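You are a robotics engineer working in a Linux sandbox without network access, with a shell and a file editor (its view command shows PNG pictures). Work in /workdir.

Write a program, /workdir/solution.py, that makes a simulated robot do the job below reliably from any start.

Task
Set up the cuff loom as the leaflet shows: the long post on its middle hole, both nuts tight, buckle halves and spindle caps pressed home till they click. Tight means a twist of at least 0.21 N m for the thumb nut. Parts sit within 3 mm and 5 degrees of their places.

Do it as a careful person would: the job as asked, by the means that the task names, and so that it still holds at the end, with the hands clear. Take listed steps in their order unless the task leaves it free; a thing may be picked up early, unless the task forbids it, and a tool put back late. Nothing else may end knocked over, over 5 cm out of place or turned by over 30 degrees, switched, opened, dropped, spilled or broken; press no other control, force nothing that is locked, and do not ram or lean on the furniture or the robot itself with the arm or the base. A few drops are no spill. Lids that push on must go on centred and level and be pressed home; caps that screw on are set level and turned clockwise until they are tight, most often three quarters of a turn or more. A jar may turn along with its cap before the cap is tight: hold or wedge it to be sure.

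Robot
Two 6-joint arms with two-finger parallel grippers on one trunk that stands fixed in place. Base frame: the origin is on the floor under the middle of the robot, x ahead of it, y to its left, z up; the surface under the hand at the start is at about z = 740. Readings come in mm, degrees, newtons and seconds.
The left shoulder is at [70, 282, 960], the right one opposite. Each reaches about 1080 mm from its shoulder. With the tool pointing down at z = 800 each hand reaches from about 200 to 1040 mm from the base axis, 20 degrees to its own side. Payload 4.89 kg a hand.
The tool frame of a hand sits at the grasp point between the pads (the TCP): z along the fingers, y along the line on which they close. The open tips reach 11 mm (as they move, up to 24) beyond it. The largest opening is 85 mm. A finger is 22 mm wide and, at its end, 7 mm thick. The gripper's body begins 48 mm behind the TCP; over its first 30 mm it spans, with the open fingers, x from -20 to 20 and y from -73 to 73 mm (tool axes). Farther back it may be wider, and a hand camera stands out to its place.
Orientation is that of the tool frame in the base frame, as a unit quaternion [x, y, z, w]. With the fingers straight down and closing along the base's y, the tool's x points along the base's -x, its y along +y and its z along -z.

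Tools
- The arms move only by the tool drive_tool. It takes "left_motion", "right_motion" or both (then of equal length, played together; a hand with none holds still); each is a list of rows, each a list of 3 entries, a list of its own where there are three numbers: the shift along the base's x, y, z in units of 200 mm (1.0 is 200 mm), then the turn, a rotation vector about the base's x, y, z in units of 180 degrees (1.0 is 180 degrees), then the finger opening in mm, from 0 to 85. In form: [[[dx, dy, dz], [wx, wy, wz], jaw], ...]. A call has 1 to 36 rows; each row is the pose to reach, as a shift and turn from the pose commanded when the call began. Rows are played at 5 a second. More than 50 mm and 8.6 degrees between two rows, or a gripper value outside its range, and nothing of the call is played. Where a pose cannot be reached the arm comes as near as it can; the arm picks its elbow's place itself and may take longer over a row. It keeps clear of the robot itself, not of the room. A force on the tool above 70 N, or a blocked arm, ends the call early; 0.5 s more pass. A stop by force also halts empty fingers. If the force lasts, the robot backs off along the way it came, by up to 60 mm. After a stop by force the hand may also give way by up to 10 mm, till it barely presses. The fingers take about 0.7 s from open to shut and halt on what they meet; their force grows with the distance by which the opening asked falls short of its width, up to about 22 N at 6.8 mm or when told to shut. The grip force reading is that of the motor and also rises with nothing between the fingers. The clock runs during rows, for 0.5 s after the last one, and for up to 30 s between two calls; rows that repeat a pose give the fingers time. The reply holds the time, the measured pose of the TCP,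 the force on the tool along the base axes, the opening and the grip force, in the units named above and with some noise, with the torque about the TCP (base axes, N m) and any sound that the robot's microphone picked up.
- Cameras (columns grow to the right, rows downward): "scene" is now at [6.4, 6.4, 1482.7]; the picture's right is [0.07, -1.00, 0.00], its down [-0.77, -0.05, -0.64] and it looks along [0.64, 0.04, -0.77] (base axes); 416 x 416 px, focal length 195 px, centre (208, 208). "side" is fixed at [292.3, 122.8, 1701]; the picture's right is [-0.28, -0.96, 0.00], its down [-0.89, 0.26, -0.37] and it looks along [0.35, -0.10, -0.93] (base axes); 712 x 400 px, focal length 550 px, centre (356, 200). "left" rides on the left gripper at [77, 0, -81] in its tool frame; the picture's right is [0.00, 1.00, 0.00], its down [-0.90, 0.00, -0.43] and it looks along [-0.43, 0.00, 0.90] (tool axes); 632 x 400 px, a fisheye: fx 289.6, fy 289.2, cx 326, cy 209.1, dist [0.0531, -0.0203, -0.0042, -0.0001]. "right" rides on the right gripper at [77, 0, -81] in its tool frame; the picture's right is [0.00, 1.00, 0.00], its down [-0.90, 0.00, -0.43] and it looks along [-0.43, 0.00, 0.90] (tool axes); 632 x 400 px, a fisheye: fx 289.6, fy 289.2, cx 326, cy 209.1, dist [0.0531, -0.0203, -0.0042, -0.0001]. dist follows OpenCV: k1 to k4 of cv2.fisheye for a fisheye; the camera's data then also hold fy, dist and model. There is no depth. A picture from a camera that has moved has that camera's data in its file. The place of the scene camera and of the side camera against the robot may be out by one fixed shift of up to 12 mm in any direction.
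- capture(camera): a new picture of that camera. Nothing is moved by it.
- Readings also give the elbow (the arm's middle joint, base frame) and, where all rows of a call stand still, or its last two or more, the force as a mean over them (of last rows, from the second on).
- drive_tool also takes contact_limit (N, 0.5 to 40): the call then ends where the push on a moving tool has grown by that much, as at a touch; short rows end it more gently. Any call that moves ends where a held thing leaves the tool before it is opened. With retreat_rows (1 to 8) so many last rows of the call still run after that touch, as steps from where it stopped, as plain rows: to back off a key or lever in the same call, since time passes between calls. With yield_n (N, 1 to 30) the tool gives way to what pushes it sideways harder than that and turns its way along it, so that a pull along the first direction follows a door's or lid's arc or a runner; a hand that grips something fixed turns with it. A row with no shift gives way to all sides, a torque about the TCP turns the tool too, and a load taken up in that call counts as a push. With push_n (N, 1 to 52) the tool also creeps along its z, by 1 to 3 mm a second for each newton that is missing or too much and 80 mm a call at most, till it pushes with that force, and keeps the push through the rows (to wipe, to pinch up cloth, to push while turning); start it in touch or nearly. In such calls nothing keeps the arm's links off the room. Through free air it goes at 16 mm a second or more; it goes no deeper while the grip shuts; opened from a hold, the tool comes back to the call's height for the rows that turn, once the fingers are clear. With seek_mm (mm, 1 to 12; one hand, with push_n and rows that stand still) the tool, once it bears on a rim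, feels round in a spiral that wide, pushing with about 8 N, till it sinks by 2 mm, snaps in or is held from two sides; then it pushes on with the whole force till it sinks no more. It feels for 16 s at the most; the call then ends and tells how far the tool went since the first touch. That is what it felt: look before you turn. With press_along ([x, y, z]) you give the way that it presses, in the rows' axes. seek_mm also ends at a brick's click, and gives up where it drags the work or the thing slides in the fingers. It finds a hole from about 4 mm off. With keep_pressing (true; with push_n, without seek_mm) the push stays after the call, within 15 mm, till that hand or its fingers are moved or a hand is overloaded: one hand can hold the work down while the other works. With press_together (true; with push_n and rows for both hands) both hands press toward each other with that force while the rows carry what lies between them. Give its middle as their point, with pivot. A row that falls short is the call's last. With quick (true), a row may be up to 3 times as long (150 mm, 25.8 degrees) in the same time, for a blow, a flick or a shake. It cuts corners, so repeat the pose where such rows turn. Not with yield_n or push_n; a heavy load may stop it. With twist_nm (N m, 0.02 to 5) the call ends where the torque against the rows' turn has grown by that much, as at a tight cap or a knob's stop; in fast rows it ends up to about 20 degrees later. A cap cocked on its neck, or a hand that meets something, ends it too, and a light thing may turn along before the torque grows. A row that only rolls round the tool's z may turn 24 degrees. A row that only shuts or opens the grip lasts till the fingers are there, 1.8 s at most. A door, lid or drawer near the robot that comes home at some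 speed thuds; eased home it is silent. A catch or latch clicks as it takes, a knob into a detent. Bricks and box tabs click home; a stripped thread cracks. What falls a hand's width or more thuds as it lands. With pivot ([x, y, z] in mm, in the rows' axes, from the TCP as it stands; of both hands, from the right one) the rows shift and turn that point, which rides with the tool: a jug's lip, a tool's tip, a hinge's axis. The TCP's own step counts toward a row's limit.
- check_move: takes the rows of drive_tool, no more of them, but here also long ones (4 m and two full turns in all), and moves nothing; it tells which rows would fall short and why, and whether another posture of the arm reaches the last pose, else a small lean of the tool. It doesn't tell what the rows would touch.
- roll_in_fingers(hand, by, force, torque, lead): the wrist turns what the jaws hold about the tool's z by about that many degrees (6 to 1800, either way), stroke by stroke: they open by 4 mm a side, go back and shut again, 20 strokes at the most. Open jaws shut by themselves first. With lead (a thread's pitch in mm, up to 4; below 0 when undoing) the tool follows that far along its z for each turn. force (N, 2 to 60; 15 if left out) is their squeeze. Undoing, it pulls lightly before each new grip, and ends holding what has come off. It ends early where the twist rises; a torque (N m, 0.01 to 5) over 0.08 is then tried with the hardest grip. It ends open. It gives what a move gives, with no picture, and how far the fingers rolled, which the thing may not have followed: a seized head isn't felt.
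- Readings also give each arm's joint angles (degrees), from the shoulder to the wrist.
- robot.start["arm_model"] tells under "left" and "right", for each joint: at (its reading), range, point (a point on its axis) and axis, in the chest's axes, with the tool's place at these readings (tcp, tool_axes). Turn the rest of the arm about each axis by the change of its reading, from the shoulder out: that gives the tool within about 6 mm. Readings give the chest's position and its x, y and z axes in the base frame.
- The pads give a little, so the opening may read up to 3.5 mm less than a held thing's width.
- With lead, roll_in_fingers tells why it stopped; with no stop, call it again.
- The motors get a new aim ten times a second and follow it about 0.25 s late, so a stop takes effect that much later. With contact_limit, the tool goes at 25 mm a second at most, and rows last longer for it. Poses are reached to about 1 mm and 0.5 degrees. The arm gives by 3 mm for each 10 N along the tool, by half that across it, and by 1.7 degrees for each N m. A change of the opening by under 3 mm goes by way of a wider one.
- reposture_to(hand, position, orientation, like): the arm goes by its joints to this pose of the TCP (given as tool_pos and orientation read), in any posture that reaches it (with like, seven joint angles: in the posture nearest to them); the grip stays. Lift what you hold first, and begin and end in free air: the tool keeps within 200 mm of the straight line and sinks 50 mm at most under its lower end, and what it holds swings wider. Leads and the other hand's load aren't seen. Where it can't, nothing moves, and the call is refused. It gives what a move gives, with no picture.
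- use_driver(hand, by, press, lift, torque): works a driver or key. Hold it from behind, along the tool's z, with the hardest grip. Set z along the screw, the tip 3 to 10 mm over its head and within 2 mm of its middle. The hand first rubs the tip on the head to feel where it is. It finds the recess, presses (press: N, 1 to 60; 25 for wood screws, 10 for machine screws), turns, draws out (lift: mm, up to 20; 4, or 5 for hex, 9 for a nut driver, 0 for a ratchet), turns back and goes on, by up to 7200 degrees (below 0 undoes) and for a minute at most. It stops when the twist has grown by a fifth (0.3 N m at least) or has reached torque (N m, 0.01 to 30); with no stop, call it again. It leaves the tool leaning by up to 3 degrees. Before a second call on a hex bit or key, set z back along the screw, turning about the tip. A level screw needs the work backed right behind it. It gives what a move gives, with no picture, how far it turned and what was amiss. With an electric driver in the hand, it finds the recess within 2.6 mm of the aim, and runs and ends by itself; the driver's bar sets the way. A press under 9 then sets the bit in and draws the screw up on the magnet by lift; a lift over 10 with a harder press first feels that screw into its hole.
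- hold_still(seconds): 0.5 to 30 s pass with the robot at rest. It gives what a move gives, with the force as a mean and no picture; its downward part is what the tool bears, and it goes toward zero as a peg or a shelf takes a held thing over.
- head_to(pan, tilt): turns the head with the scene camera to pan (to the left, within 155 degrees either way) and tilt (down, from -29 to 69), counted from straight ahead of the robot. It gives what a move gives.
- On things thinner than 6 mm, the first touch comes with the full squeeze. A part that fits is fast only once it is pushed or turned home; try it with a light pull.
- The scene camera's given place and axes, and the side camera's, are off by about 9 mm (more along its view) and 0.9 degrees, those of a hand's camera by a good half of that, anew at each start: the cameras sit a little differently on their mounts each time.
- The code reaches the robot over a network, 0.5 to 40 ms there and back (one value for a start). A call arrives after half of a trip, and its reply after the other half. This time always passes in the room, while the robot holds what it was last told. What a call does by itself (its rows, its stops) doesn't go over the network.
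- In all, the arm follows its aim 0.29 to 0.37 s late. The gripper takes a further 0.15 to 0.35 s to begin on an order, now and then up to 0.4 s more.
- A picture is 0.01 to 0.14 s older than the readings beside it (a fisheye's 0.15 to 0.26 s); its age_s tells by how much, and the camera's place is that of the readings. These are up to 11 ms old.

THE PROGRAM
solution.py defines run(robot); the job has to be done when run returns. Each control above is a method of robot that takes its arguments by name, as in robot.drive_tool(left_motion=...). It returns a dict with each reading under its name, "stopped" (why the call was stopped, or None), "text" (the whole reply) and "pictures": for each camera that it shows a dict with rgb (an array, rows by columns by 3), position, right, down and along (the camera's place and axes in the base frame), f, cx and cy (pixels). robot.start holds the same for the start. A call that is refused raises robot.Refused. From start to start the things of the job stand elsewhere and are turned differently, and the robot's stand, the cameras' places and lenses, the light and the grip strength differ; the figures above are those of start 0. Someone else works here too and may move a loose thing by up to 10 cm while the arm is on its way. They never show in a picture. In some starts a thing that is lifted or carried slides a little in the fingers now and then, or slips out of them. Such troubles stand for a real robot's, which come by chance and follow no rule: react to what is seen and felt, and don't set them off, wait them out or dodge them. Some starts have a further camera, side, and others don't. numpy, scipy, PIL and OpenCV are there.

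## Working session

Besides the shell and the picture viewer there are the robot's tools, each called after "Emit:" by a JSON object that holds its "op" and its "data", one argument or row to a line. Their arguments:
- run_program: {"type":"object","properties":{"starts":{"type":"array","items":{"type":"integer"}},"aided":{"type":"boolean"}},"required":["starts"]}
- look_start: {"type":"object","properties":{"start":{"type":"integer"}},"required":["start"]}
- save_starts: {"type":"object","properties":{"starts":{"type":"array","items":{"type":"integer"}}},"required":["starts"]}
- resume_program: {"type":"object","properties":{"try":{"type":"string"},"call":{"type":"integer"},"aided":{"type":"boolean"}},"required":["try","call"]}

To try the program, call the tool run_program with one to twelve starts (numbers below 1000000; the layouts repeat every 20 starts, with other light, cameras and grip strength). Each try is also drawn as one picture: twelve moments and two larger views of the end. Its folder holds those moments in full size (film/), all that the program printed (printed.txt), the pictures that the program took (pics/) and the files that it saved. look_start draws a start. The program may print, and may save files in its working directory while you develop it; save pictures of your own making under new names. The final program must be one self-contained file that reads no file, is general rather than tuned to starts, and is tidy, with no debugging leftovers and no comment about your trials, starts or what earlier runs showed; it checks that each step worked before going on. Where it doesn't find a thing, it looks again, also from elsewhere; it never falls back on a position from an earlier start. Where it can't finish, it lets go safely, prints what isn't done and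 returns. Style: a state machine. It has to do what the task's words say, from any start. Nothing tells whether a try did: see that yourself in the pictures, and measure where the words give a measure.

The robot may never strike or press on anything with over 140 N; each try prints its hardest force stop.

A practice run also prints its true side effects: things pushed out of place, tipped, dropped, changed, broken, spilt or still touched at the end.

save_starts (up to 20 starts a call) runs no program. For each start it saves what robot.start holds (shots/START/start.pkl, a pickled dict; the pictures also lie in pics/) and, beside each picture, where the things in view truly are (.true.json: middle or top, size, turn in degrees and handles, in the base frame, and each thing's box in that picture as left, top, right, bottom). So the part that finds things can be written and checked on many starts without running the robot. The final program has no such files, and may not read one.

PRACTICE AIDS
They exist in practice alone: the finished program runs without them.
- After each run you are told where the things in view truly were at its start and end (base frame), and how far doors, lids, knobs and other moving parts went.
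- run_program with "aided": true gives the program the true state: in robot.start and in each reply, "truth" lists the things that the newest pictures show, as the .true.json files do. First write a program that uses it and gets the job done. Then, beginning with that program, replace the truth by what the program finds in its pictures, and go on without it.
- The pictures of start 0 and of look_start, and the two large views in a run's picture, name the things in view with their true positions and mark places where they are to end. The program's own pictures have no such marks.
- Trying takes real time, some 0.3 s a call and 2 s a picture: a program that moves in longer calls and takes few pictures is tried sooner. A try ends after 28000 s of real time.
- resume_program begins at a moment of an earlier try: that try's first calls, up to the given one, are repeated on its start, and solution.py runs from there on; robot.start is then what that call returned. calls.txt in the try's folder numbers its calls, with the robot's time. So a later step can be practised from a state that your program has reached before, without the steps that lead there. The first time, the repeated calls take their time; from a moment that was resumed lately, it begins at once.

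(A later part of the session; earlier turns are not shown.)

View /workdir/tmp/a.png

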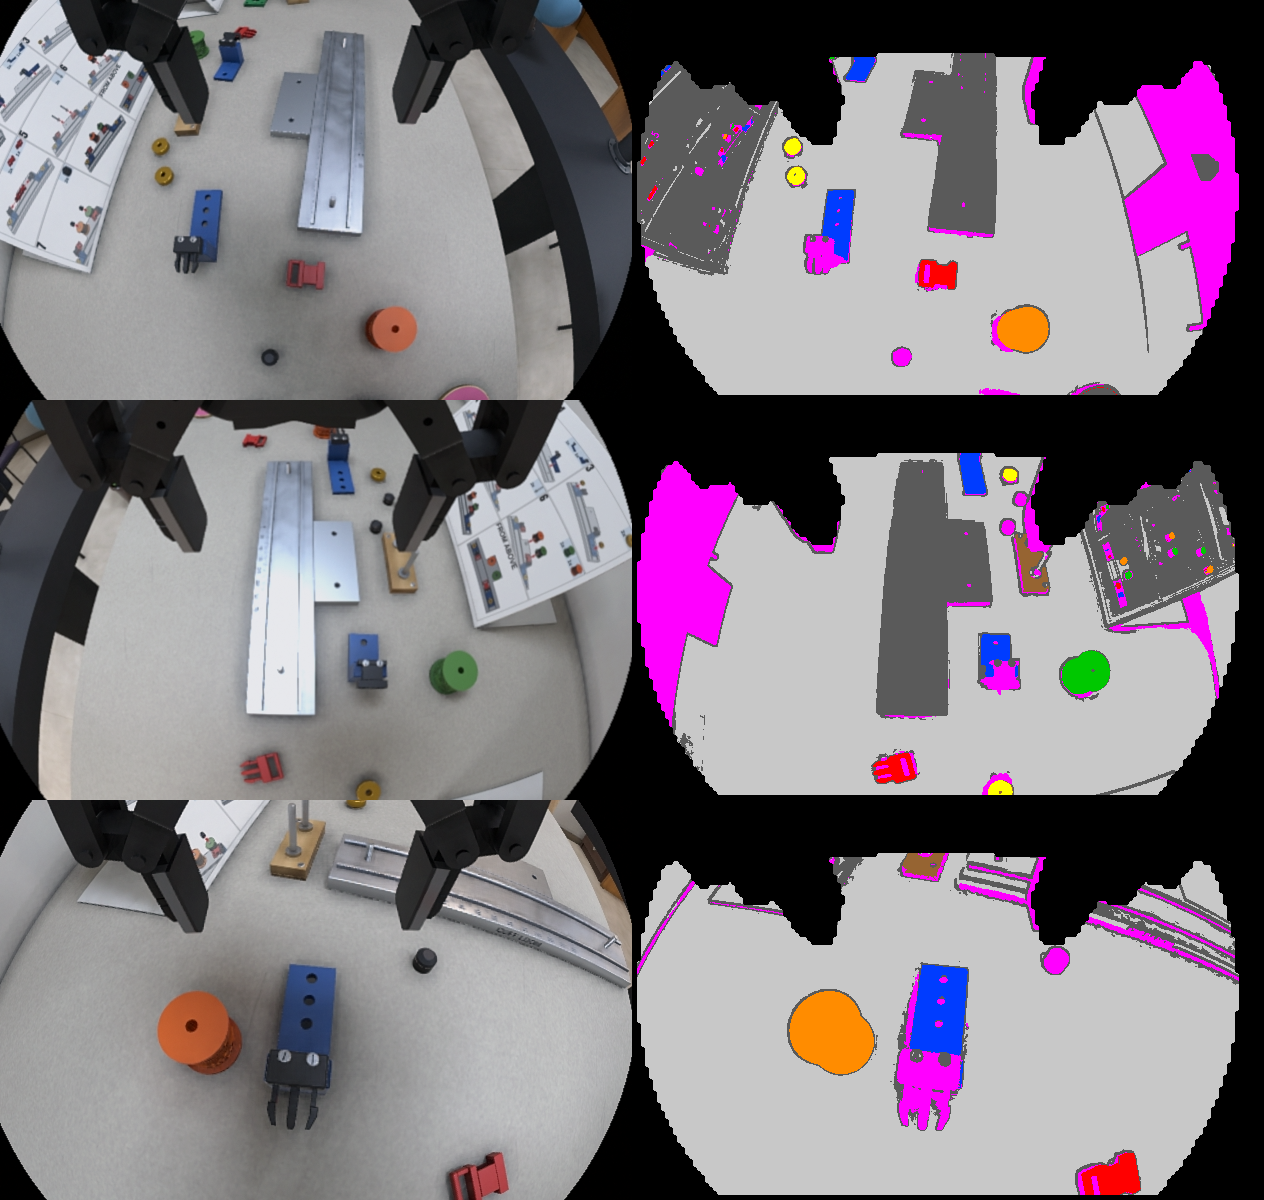

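```bash
cd /workdir && ls && wc -l src/*.py && cat build.py
```

```text
__pycache__
build.py
cal0.py
cal1.py
core.py
devlib.py
dump.py
m1.py
m2.py
m3.py
m4.py
measure.py
mont.py
off.py
pics
runs
shots
solution.py
src
start0
t1.py
t2.py
tmp
viewshots.py
xlib.py
   10 src/a_head.py
   59 src/b_geom.py
  104 src/c_shape.py
   98 src/c_shape2.py
  164 src/d_view.py
  100 src/d_view2.py
  111 src/d_view3.py
   70 src/e_arm.py
  716 total
import glob,sys
def text(upto=None):
    fs=sorted(glob.glob('/workdir/src/*.py'))
    if upto: fs=[f for f in fs if f.split('/')[-1][0]<=upto]
    return '\n\n\n'.join(open(f).read().strip('\n') for f in fs).replace('Rotation\n\n\n#','Rotation\n\n\n#')+'\n'
if __name__=='__main__':
    open('/workdir/core.py','w').write(text())
    if len(sys.argv)>1: open('/workdir/solution.py','w').write(text())
```

```bash
cd /workdir && cat src/a_head.py src/b_geom.py src/c_shape.py src/c_shape2.py
```

```text
"""Sets up the cuff loom: posts, thumb nuts, buckle halves, spindles, bobbins and caps.

Things are found by colour in the hand cameras' pictures and measured by fitting the edges of
their shapes. A state machine takes the leaflet's steps in order, checks each and repeats what
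didn't work. Lengths are in mm, angles in degrees, forces in N.
"""
import cv2
import numpy as np
from scipy.spatial.transform import Rotation


# ----------------------------------------------------------------------------- poses

UP = np.array([0.0, 0.0, 1.0])


def unit(v):
    v = np.asarray(v, float)
    return v / np.maximum(np.linalg.norm(v, axis=-1, keepdims=True), 1e-12)


def wrap(angle, period=360.0):
    return (angle + period / 2) % period - period / 2


def turn(vector):
    """Rotation matrix of a rotation vector in degrees."""
    return Rotation.from_rotvec(np.asarray(vector, float), degrees=True).as_matrix()


def turn_vector(matrix):
    return Rotation.from_matrix(matrix).as_rotvec(degrees=True)


def heading(vector):
    return float(np.degrees(np.arctan2(vector[1], vector[0])))


class Pose:
    """A rigid frame: rotation R and origin p."""

    def __init__(self, R=None, p=(0, 0, 0)):
        self.R = np.eye(3) if R is None else np.array(R, float)
        self.p = np.array(p, float)

    @staticmethod
    def flat(x, y, z, yaw=0.0):
        return Pose(turn([0, 0, yaw]), (x, y, z))

    def __matmul__(self, other):
        return Pose(self.R @ other.R, self.R @ other.p + self.p)

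    def __call__(self, points):
        return np.asarray(points, float) @ self.R.T + self.p

    def inv(self):
        return Pose(self.R.T, -self.R.T @ self.p)

    def shifted(self, shift):
        return Pose(self.R, self.p + shift)

    @property
    def yaw(self):
        return heading(self.R[:, 0])

    @property
    def tilt(self):
        return float(np.degrees(np.arccos(np.clip(self.R[2, 2], -1, 1))))


# ----------------------------------------------------------------------------- shapes

# For each material, the mix of red, green and blue in which it stands out from grey things.
CONTRAST = {
    "red": (1.0, -0.5, -0.5), "blue": (-0.9, 0.0, 0.9), "brass": (0.5, 0.5, -1.0),
    "orange": (0.9, 0.0, -0.9), "green": (-0.3, 1.0, -0.7), "wood": (1.0, 0.0, -1.0),
    "black": (-0.33, -0.33, -0.33), "metal": (0.0, 0.0, 0.0),
}
MATERIALS = list(CONTRAST)
MIX = np.array([CONTRAST[m] for m in MATERIALS] + [(0.0, 0.0, 0.0)])
METAL = MATERIALS.index("metal")


def circle(x, y, z, radius, sides=24):
    a = np.arange(sides) * 2 * np.pi / sides
    return np.c_[x + radius * np.cos(a), y + radius * np.sin(a), np.full(sides, z)]


class Shape:
    """A thing made of convex solids, with points along its edges and the faces beside them."""

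    def __init__(self, spacing=2.0):
        self.spacing = spacing
        self.solids = []
        self.samples = []

    def solid(self, lower, upper, material, smooth=False, edges=True):
        """The convex solid between two rings of corners."""
        lower, upper = np.array(lower, float), np.array(upper, float)
        middle = (lower.mean(0) + upper.mean(0)) / 2
        lower_next, upper_next = np.roll(lower, -1, 0), np.roll(upper, -1, 0)
        normals = [np.cross(upper_next - lower, upper - lower_next)]
        for ring in (lower, upper):
            normals.append(np.cross(ring - ring[0], np.roll(ring, -1, 0) - ring[0]).sum(0)[None])
        normals = unit(np.vstack(normals))
        anchors = np.vstack([lower, lower[:1], upper[:1]])
        normals *= np.sign(((anchors - middle) * normals).sum(1))[:, None]
        self.solids.append((normals, (normals * anchors).sum(1), MATERIALS.index(material),
                            np.vstack([lower, upper])))
        for i in range(len(lower) if edges else 0):
            self.edge(lower[i], lower_next[i], normals[i], normals[-2], material)
            self.edge(upper[i], upper_next[i], normals[i], normals[-1], material)
            self.edge(lower[i], upper[i], normals[i], normals[(i - 1) % len(lower)], material, smooth)
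        return self

    def edge(self, a, b, face, other_face, material, smooth=False, hole=False):
        count = max(1, int(np.linalg.norm(b - a) / self.spacing + 0.123))
        for t in (np.arange(count) + 0.5) / count:
            self.samples.append([*(a + t * (b - a)), *unit(b - a), *face, *other_face,
                                 MATERIALS.index(material), smooth, hole])

    def box(self, x0, x1, y0, y1, z0, z1, material, edges=True):
        corners = [(x0, y0), (x1, y0), (x1, y1), (x0, y1)]
        return self.solid([(*c, z0) for c in corners], [(*c, z1) for c in corners], material,
                          edges=edges)

    def wedge(self, back, front, material):
        """A taper along x between two rectangles, each (x, y0, y1, z0, z1)."""
        rings = [[(x, y0, z0), (x, y1, z0), (x, y1, z1), (x, y0, z1)]
                 for x, y0, y1, z0, z1 in (back, front)]
        return self.solid(*rings, material)

    def round(self, x, y, z0, z1, radius, material, top_radius=None, sides=24, edges=True):
        grow = 2 / (1 + np.cos(np.pi / sides))
        return self.solid(circle(x, y, z0, radius * grow, sides),
                          circle(x, y, z1, (top_radius or radius) * grow, sides),
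                          material, smooth=True, edges=edges)

    def hole(self, x, y, z, radius, material, facing=1.0):
        """The rim of a hole in a level face."""
        rim = circle(x, y, z, radius * 1.009, 24)
        for a, b in zip(rim, np.roll(rim, -1, 0)):
            self.edge(a, b, facing * UP, unit(np.array([x, y, z]) - (a + b) / 2), material, hole=True)
        return self

    def done(self):
        table = np.array(self.samples, float).reshape(-1, 15)
        self.points, self.tangents = table[:, 0:3], table[:, 3:6]
        self.faces = table[:, 6:12].reshape(-1, 2, 3)
        self.material = table[:, 12].astype(int)
        self.smooth, self.is_hole = table[:, 13] > 0, table[:, 14] > 0
        self.corners = np.vstack([s[3] for s in self.solids])
        self.starts = np.cumsum([0] + [len(s[3]) for s in self.solids])
        self.middles = np.array([s[3].mean(0) for s in self.solids])
        self.middle = (self.corners.min(0) + self.corners.max(0)) / 2
        self.radius = np.linalg.norm(self.corners - self.middle, axis=1).max()
        return self

    def cast(self, origin, rays):
        """How far each ray goes till it meets the shape, and the material there (-1: none)."""
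        depth, material = np.full(len(rays), np.inf), np.full(len(rays), -1)
        to_middle = self.middle - origin
        near = np.flatnonzero(to_middle @ to_middle - (rays @ to_middle) ** 2 <= self.radius ** 2)
        for normals, offsets, kind, _ in self.solids if len(near) else ():
            slope = rays[near] @ normals.T
            slope[np.abs(slope) < 1e-9] = 1e-9
            t = (offsets - normals @ origin) / slope
            enter = np.where(slope < 0, t, -np.inf).max(1)
            leave = np.where(slope > 0, t, np.inf).min(1)
            hit = (enter < leave) & (enter > 0) & (enter < depth[near])
            depth[near[hit]], material[near[hit]] = enter[hit], kind
        return depth, material

# ----------------------------------------------------------------------------- the kit

BED_TOP, STUD_TOP, FOOT, BUCKLE_BASE, BUCKLE = 18.0, 42.0, 8.0, 48.5, 12.6
STUDS = {"short": -185.0, "long": 165.0}
TAB_HOLES = {"orange": (-45.0, 75.0), "green": (45.0, 75.0)}


def bed_shape():
    """The origin is under the long plate's middle; x runs to the long post, y to the tab."""
    shape = Shape(5.0).box(-219.5, 219.5, -41.8, 41.8, 0, 17.7, "metal")
    shape.box(-69.7, 69.7, 41.8, 104.7, 0, 17.7, "metal")
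    for side in (1, -1):
        shape.box(-215, 215, side * 21, side * 25, 17.7, 21.8, "metal")
    shape.spacing = 1.5
    for x, y in TAB_HOLES.values():
        shape.hole(x, y, BED_TOP, 4.2, "metal")
    for x in STUDS.values():
        shape.round(x, 0, BED_TOP, STUD_TOP, 3.7, "metal", sides=16)
    return shape.done()


def add_prongs(shape, x, z, material):
    low, high, tip = z - 3.6, z + 3.6, (z - 2.05, z + 2.05)
    shape.box(x, x + 20, -2.4, 2.4, low, high, material)
    shape.wedge((x + 20, -2.4, 2.4, low, high), (x + 24.3, -1.35, 1.35, *tip), material)
    for side in (1, -1):
        shape.box(x, x + 10.5, side * 9.7, side * 12.6, low, high, material)
        shape.box(x + 10.5, x + 15.5, side * 9.7, side * 13.8, low, high, material)
        shape.wedge((x + 15.5, side * 9.7, side * 13.8, low, high),
                    (x + 23.4, side * 8.1, side * 10.3, *tip), material)
    return shape


def add_socket(shape, x, z, material):
    top = z + BUCKLE
    shape.box(x - 8.4, x, -16.7, 16.7, z, top, material)
    shape.box(x - 31.4, x - 26.2, -16.7, 16.7, z, top, material)
    shape.box(x - 26.2, x - 8.4, -11.4, 11.4, z + 0.4, z + 2, material)
    return shape.box(x - 26.2, x - 8.4, -11.4, 11.4, top - 2, top - 0.4, material)


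def add_loop(shape, x):
    for side in (1, -1):
        shape.box(x - 9.6, x, side * 13.3, side * 16.7, 3.3, 9.5, "red")
    return shape.box(x - 13.8, x - 9.6, -16.7, 16.7, 3.3, 9.5, "red")


def post_shape(foot_length, holes):
    """The origin is under the tower's middle; x is the way that the buckle faces."""
    shape = Shape(1.5).box(-foot_length, 8.5, -20, 20, 0, FOOT, "blue")
    shape.box(-8.5, 8.5, -20, 20, FOOT, BUCKLE_BASE, "blue")
    for x in holes:
        shape.hole(x, 0, FOOT, 4.7, "blue")
    return shape


def long_post_shape():
    shape = post_shape(96.2, (-44.2, -64.3, -84.4))
    shape.box(-9.3, 10.3, -16.7, 16.7, BUCKLE_BASE, BUCKLE_BASE + BUCKLE, "black")
    return add_prongs(shape, 10.3, BUCKLE_BASE + BUCKLE / 2, "black").done()


def short_post_shape():
    return add_socket(post_shape(55.75, (-44.0,)), 22.7, BUCKLE_BASE, "black").done()


def tongue_shape():
    shape = Shape(1.5).box(-11.4, 0, -16.6, 16.6, 0, BUCKLE, "red")
    return add_loop(add_prongs(shape, 0, BUCKLE / 2, "red"), -11.4).done()


def socket_shape():
    return add_loop(add_socket(Shape(1.5), 0, 0, "red"), -31.5).done()


def nut_shape():
    shape = Shape(1.5).round(0, 0, 5, 15, 14.6, "brass").round(0, 0, 0, 5, 7.7, "brass")
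    return shape.hole(0, 0, 15, 4.2, "brass").hole(0, 0, 0, 4.2, "brass", -1).done()


def spindle_shape():
    shape = Shape(1.5).round(0, 0, 0, 14, 4, "metal", sides=16).round(0, 0, 14, 18, 9, "metal")
    return shape.round(0, 0, 18, 75, 4, "metal", sides=16).done()


def bobbin_shape(colour):
    shape = Shape(2.0).round(0, 0, 3.2, 40.8, 22.4, colour)
    shape.round(0, 0, 0, 3.2, 26, colour, sides=48).round(0, 0, 40.8, 44, 26, colour, sides=48)
    return shape.hole(0, 0, 44, 4.45, colour).hole(0, 0, 0, 4.45, colour, -1).done()


def cap_shape():
    return Shape(1.5).round(0, 0, 0, 13.5, 10, "black").round(0, 0, 13.5, 17.8, 10, "black", 6.1).done()


def block_shape():
    """The wooden block in which the spindles are kept, 26 mm either way along x."""
    return Shape(2.0).box(-49.7, 49.7, -19.7, 19.7, 0, 15.7, "wood").done()
```

```bash
cd /workdir && cat src/d_view.py src/d_view2.py
```

```text
# ----------------------------------------------------------------------------- pictures

MOUNT = Pose(turn([0, -25.42, 0]) @ turn([0, 0, 90]), (77.0, 0.0, -81.0))

# Lowest hue, highest hue and least saturation of each coloured material.
TINTS = {"red": (-25, 7, 0.33), "orange": (7, 27, 0.42), "wood": (22, 43, 0.25),
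         "brass": (36, 66, 0.42), "green": (85, 140, 0.18), "blue": (200, 240, 0.40)}


def tip_reach(opening):
    """How far the finger tips stand beyond the TCP."""
    return float(np.sqrt(57.49 ** 2 - (opening / 2 - 5.7) ** 2) - 33.0)


def gripper_shape(opening):
    """Rough bodies of both fingers in the tool frame, to know what they hide."""
    shape, tip = Shape(), tip_reach(opening)
    for side in (1, -1):
        for half, inner, outer, back, front in ((11.8, -0.6, 8.5, -38, 0), (9, 7, 14.5, -45, -2),
                                                (20.5, -2, 16, -80, -35), (15, 12, 36, -80, -41),
                                                (15, 30, 50, -90, -55)):
            shape.box(-half, half, side * (opening / 2 + inner), side * (opening / 2 + outer),
                      tip + back, tip + front, "black", edges=False)
    return shape.box(-21, 21, -40, 40, -80, -38, "black", edges=False).done()


class View:
    """One picture of a hand camera. `error` is that camera's mounting error, a shared Pose."""

    def __init__(self, picture, tool, opening, error):
        self.rgb = np.asarray(picture["rgb"])
        self.tool, self.error = tool, error
        self.focal = np.array([picture["f"], picture.get("fy", picture["f"])], float)
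        self.centre = np.array([picture["cx"], picture["cy"]], float)
        self.dist = np.array(picture["dist"], float)
        self.gripper = gripper_shape(opening)
        self.colour = self.balanced()
        self.masks = {}

    def balanced(self):
        """The picture scaled so that the grey of the table has no tint and a value of 160."""
        image = self.rgb.astype(np.float32)
        pixels = image[::4, ::4].reshape(-1, 3)
        light = pixels.mean(1)
        grey = pixels[(light > 70) & (light < 235) & (np.ptp(pixels, axis=1) < 0.25 * light)]
        if len(grey) < 100:
            return image
        tint = np.median(grey / grey.mean(1, keepdims=True), axis=0)
        return image * (160.0 / np.median(grey.mean(1)) / tint).astype(np.float32)

    @property
    def camera(self):
        return self.tool @ MOUNT @ self.error

    def bend(self, angle):
        square, k = angle * angle, self.dist
        return 1 + square * (k[0] + square * (k[1] + square * (k[2] + square * k[3])))

    def pixels(self, local):
        """Pixels of points given in the camera's frame."""
        across = np.maximum(np.hypot(local[..., 0], local[..., 1]), 1e-9)
        angle = np.minimum(np.arctan2(across, local[..., 2]), 1.5)
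        scale = angle * self.bend(angle) / across
        return local[..., :2] * scale[..., None] * self.focal + self.centre

    def project(self, points):
        return self.pixels(self.camera.inv()(points))

    def rays(self, pixels):
        """Directions in the base frame along which pixels look."""
        flat = (np.asarray(pixels, float) - self.centre) / self.focal
        across = np.maximum(np.linalg.norm(flat, axis=-1), 1e-9)
        angle = across
        for _ in range(5):
            angle = across / self.bend(angle)
        local = np.concatenate([flat * (np.sin(angle) / across)[..., None],
                                np.cos(angle)[..., None]], -1)
        return local @ self.camera.R.T

    def on_level(self, pixels, z):
        rays, origin = self.rays(pixels), self.camera.p
        return origin + rays * ((z - origin[2]) / np.minimum(rays[..., 2], -1e-3))[..., None]

    def inside(self, pixels, margin=3):
        rows, columns = self.rgb.shape[:2]
        return ((pixels[..., 0] > margin) & (pixels[..., 0] < columns - 1 - margin)
                & (pixels[..., 1] > margin) & (pixels[..., 1] < rows - 1 - margin)
                & (np.linalg.norm((pixels - self.centre) / self.focal, axis=-1) < 1.04))

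    def sample(self, image, pixels, interpolation=cv2.INTER_LINEAR):
        pixels = pixels.astype(np.float32)
        return cv2.remap(image, pixels[..., 0], pixels[..., 1], interpolation)

    def cast(self, shape, pose, rays):
        return shape.cast(pose.inv()(self.camera.p), rays @ pose.R)

    def hidden(self, rays, depth, others=()):
        """Whether the fingers or other things stand before what lies so far along the rays."""
        covered = np.zeros(len(rays), bool)
        for shape, pose in ((self.gripper, self.tool), *others):
            covered |= self.cast(shape, pose, rays)[0] < depth
        return covered

    def mask(self, name):
        """The pixels of a material, of the bare "table", or all that are "clear" of the hand."""
        if name not in self.masks:
            self.masks[name] = self.clear() if name == "clear" else self.coloured(name)
        return self.masks[name]

    def clear(self):
        rows, columns = self.rgb.shape[:2]
        grid = np.stack(np.meshgrid(np.arange(1.5, columns, 4), np.arange(1.5, rows, 4)), -1)
        covered = self.hidden(self.rays(grid).reshape(-1, 3), np.inf).reshape(grid.shape[:2])
        clear = (self.inside(grid) & ~covered).astype(np.float32)
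        return cv2.resize(clear, (columns, rows)) > 0.8

    def coloured(self, name):
        hue, saturation, value = cv2.split(cv2.cvtColor(self.colour, cv2.COLOR_RGB2HSV))
        if name in TINTS:
            low, high, least = TINTS[name]
            found = ((hue - low) % 360 < high - low) & (saturation > least) & (value > 35)
        else:
            small = np.where(self.mask("clear"), np.minimum(value, 255), 160)[::4, ::4]
            around = cv2.resize(cv2.medianBlur(small.astype(np.uint8), 41), value.shape[::-1])
            if name == "black":
                found = (value < np.minimum(0.66 * around, 105)) & (saturation < 0.4)
            else:
                rough = cv2.morphologyEx(cv2.blur(value, (2, 2)), cv2.MORPH_GRADIENT, np.ones((3, 3)))
                found = (saturation < 0.12) & (rough < 16) & (value > 85) & (value < 205)
        return found & self.mask("clear")

    def drawn(self, shape, pose, material, corner, size):
        """Where a shape shows a material, within a window of the picture."""
        eye = pose.inv()(self.camera.p)
        corners = np.round((self.project(pose(shape.corners)) - corner) * 8).astype(np.int32)
        image = np.zeros(size[::-1], np.uint8)
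        for i in np.argsort(-np.linalg.norm(shape.middles - eye, axis=1)):
            outline = cv2.convexHull(corners[shape.starts[i]:shape.starts[i + 1]])
            cv2.fillConvexPoly(image, outline, 1 if shape.solids[i][2] == material else 2, shift=3)
        return image

    def overlap(self, shape, pose, material, others=()):
        """How well a shape at a pose covers a material's patch.

        Gives the pixels in both, the pixels in either, and the pixel shift that would centre it.
        """
        scale = self.focal[0] / np.linalg.norm(pose(shape.middle) - self.camera.p)
        outline, margin = self.project(pose(shape.corners)), int(2 + 8 * scale)
        low = np.maximum(outline.min(0).astype(int) - margin, 0)
        high = np.minimum(outline.max(0).astype(int) + margin, self.rgb.shape[1::-1])
        if (high - low < 3).any():
            return 0, 0, np.zeros(2)
        window = np.s_[low[1]:high[1], low[0]:high[0]]
        image = self.drawn(shape, pose, MATERIALS.index(material), low, high - low)
        clear = self.mask("clear")[window] & (image != 2)
        for other in others:
            clear &= self.drawn(*other, -1, low, high - low) == 0
        model = (image == 1) & clear
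        near = cv2.dilate(model.astype(np.uint8), np.ones((2 * margin + 1,) * 2)) > 0
        patch = self.mask(material)[window] & clear & near
        if model.sum() < 0.3 * (image == 1).sum() or not model.any():
            return 0, 0, np.zeros(2)
        shift = np.argwhere(patch).mean(0) - np.argwhere(model).mean(0) if patch.any() else np.zeros(2)
        return int((model & patch).sum()), int((model | patch).sum()), shift[::-1]
# ----------------------------------------------------------------------------- edge fitting

class Edges:
    """The edges of a shape that a view should show, and where the picture has them."""

    def __init__(self, view, shape, pose, reach, others=()):
        self.view = view
        pixels = view.project(pose(shape.points))
        eye = pose.inv()(view.camera.p)
        distance = np.linalg.norm(shape.points - eye, axis=1)
        rays = (shape.points - eye) / distance[:, None]
        facing = np.einsum("nfk,nk->nf", shape.faces, rays) < 0
        outline = facing[:, 0] != facing[:, 1]
        crease = facing.all(1) & ~shape.smooth & (shape.material == METAL)
        keep = np.where(shape.is_hole, facing[:, 0], outline | crease) & view.inside(pixels)
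        index = np.flatnonzero(keep)
        index = index[shape.cast(eye, rays[index])[0] > distance[index] - 0.25]

        along = view.project(pose(shape.points[index] + 0.1 * shape.tangents[index])) - pixels[index]
        normal = unit(along)[:, ::-1] * (1, -1)
        outward = view.project(pose(shape.points[index] + 0.1 * shape.faces[index].sum(1)))
        normal *= np.where(((outward - pixels[index]) * normal).sum(1) < 0, -1, 1)[:, None]
        sides = [view.rays(pixels[index] + step * normal) for step in (-1.5, 2.0)]
        inner, outer = (view.cast(shape, pose, side)[1] for side in sides)
        own, is_hole = shape.material[index], shape.is_hole[index]
        plain = is_hole | ((own == METAL) & ((outer == METAL) | (outer < 0)))
        keep = (plain | ((inner == own) & (outer != own))) & (np.linalg.norm(along, axis=1) > 0.03)
        for side, beyond in zip(sides, (0, 30)):
            keep &= ~view.hidden(side, distance[index] + beyond, others)

        self.points, self.normal = shape.points[index[keep]], normal[keep]
        self.search(pixels[index[keep]], (MIX[own] - MIX[outer])[keep], plain[keep], reach)

    def search(self, pixels, mix, plain, reach):
        """Looks across each edge for the steepest change of the right kind."""
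        self.found, self.weight = pixels, np.zeros(len(pixels))
        if not len(pixels):
            return
        steps = np.arange(-np.ceil(reach) - 1.5, np.ceil(reach) + 1.6, 0.5)
        line = pixels[:, None] + steps[None, :, None] * self.normal[:, None]
        beside = 0.8 * self.normal[:, None, ::-1] * (1, -1)
        profile = sum(self.view.sample(self.view.colour, line + k * beside, cv2.INTER_CUBIC)
                      for k in (-1, 0, 1)) / 3
        change = (profile[:, :-4] + profile[:, 1:-3] - profile[:, 3:-1] - profile[:, 4:]) / 2
        steep = np.where(plain[:, None], np.linalg.norm(change, axis=2) / 1.7,
                         np.einsum("nsc,nc->ns", change, mix))
        steps = steps[2:-2]
        peak = (steep[:, 1:-1] >= steep[:, :-2]) & (steep[:, 1:-1] > steep[:, 2:])
        merit = peak * np.maximum(steep[:, 1:-1], 0) * np.exp(-(steps[1:-1] / reach) ** 2)
        best, rows = merit.argmax(1) + 1, np.arange(len(pixels))
        before, top, after = (steep[rows, best + k] for k in (-1, 0, 1))
        offset = steps[best] + 0.25 * (before - after) / np.minimum(before - 2 * top + after, -1e-6)
        good = (merit.max(1) > 0) & (top > 4)
        self.found = pixels + np.where(good, offset, 0)[:, None] * self.normal
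        self.weight = np.where(good, np.minimum(top / 20, 1), 0)

    def misses(self, pose, error):
        """Pixels by which the edges of the shape at this pose miss those found."""
        to_camera = (self.view.tool @ MOUNT @ self.view.error @ error).inv()
        return ((self.view.pixels((to_camera @ pose)(self.points)) - self.found) * self.normal).sum(1)


def nudge(twist):
    return Pose(turn(twist[3:]), twist[:3])


def fit(views, shape, pose, spread, reaches=(6, 3, 2), frame=None, others=(), camera_spread=None):
    """Moves a shape till its edges lie on the pictures'. Gives the pose and the share that do.

    `spread` tells how far it may be off along and about the axes of `frame` (level ones at the
    shape's origin unless given). With `camera_spread` the camera's mounting error is found too.
    """
    frame = frame or Pose(p=pose.p)
    local = frame.inv() @ pose
    spread = np.r_[spread, np.zeros(6) if camera_spread is None else camera_spread]
    free, values, share = np.flatnonzero(spread), np.zeros(12), 0.0
    for reach in reaches:
        edges = [Edges(view, shape, pose, reach, others) for view in views]
        weight = np.concatenate([e.weight for e in edges])
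        if (weight > 0).sum() < 8:
            return pose, 0.0

        def misses(step):
            moved, error = frame @ nudge(values[:6] + step[:6]) @ local, nudge(step[6:])
            return np.concatenate([e.misses(moved, error) for e in edges])

        miss, step = misses(np.zeros(12)), np.zeros(12)
        slopes = np.array([(misses(0.01 * np.eye(12)[i]) - miss) * 100 for i in free]).T
        prior = 2.0 / spread[free] ** 2
        for soft in np.array([1, 0.7, 0.5, 0.35, 0.25, 0.25]) * reach:
            weighted = slopes.T * weight / (1 + ((miss + slopes @ step[free]) / soft) ** 2)
            step[free] = -np.linalg.solve(weighted @ slopes + np.diag(prior),
                                          weighted @ miss + prior * values[free])
        share = np.mean((np.abs(miss + slopes @ step[free]) < 1.0) & (weight > 0))
        values += step
        pose = frame @ nudge(values[:6]) @ local
        if camera_spread is not None:
            error = views[0].error @ nudge(step[6:])
            views[0].error.R, views[0].error.p = error.R, error.p
    return pose, float(share)
```

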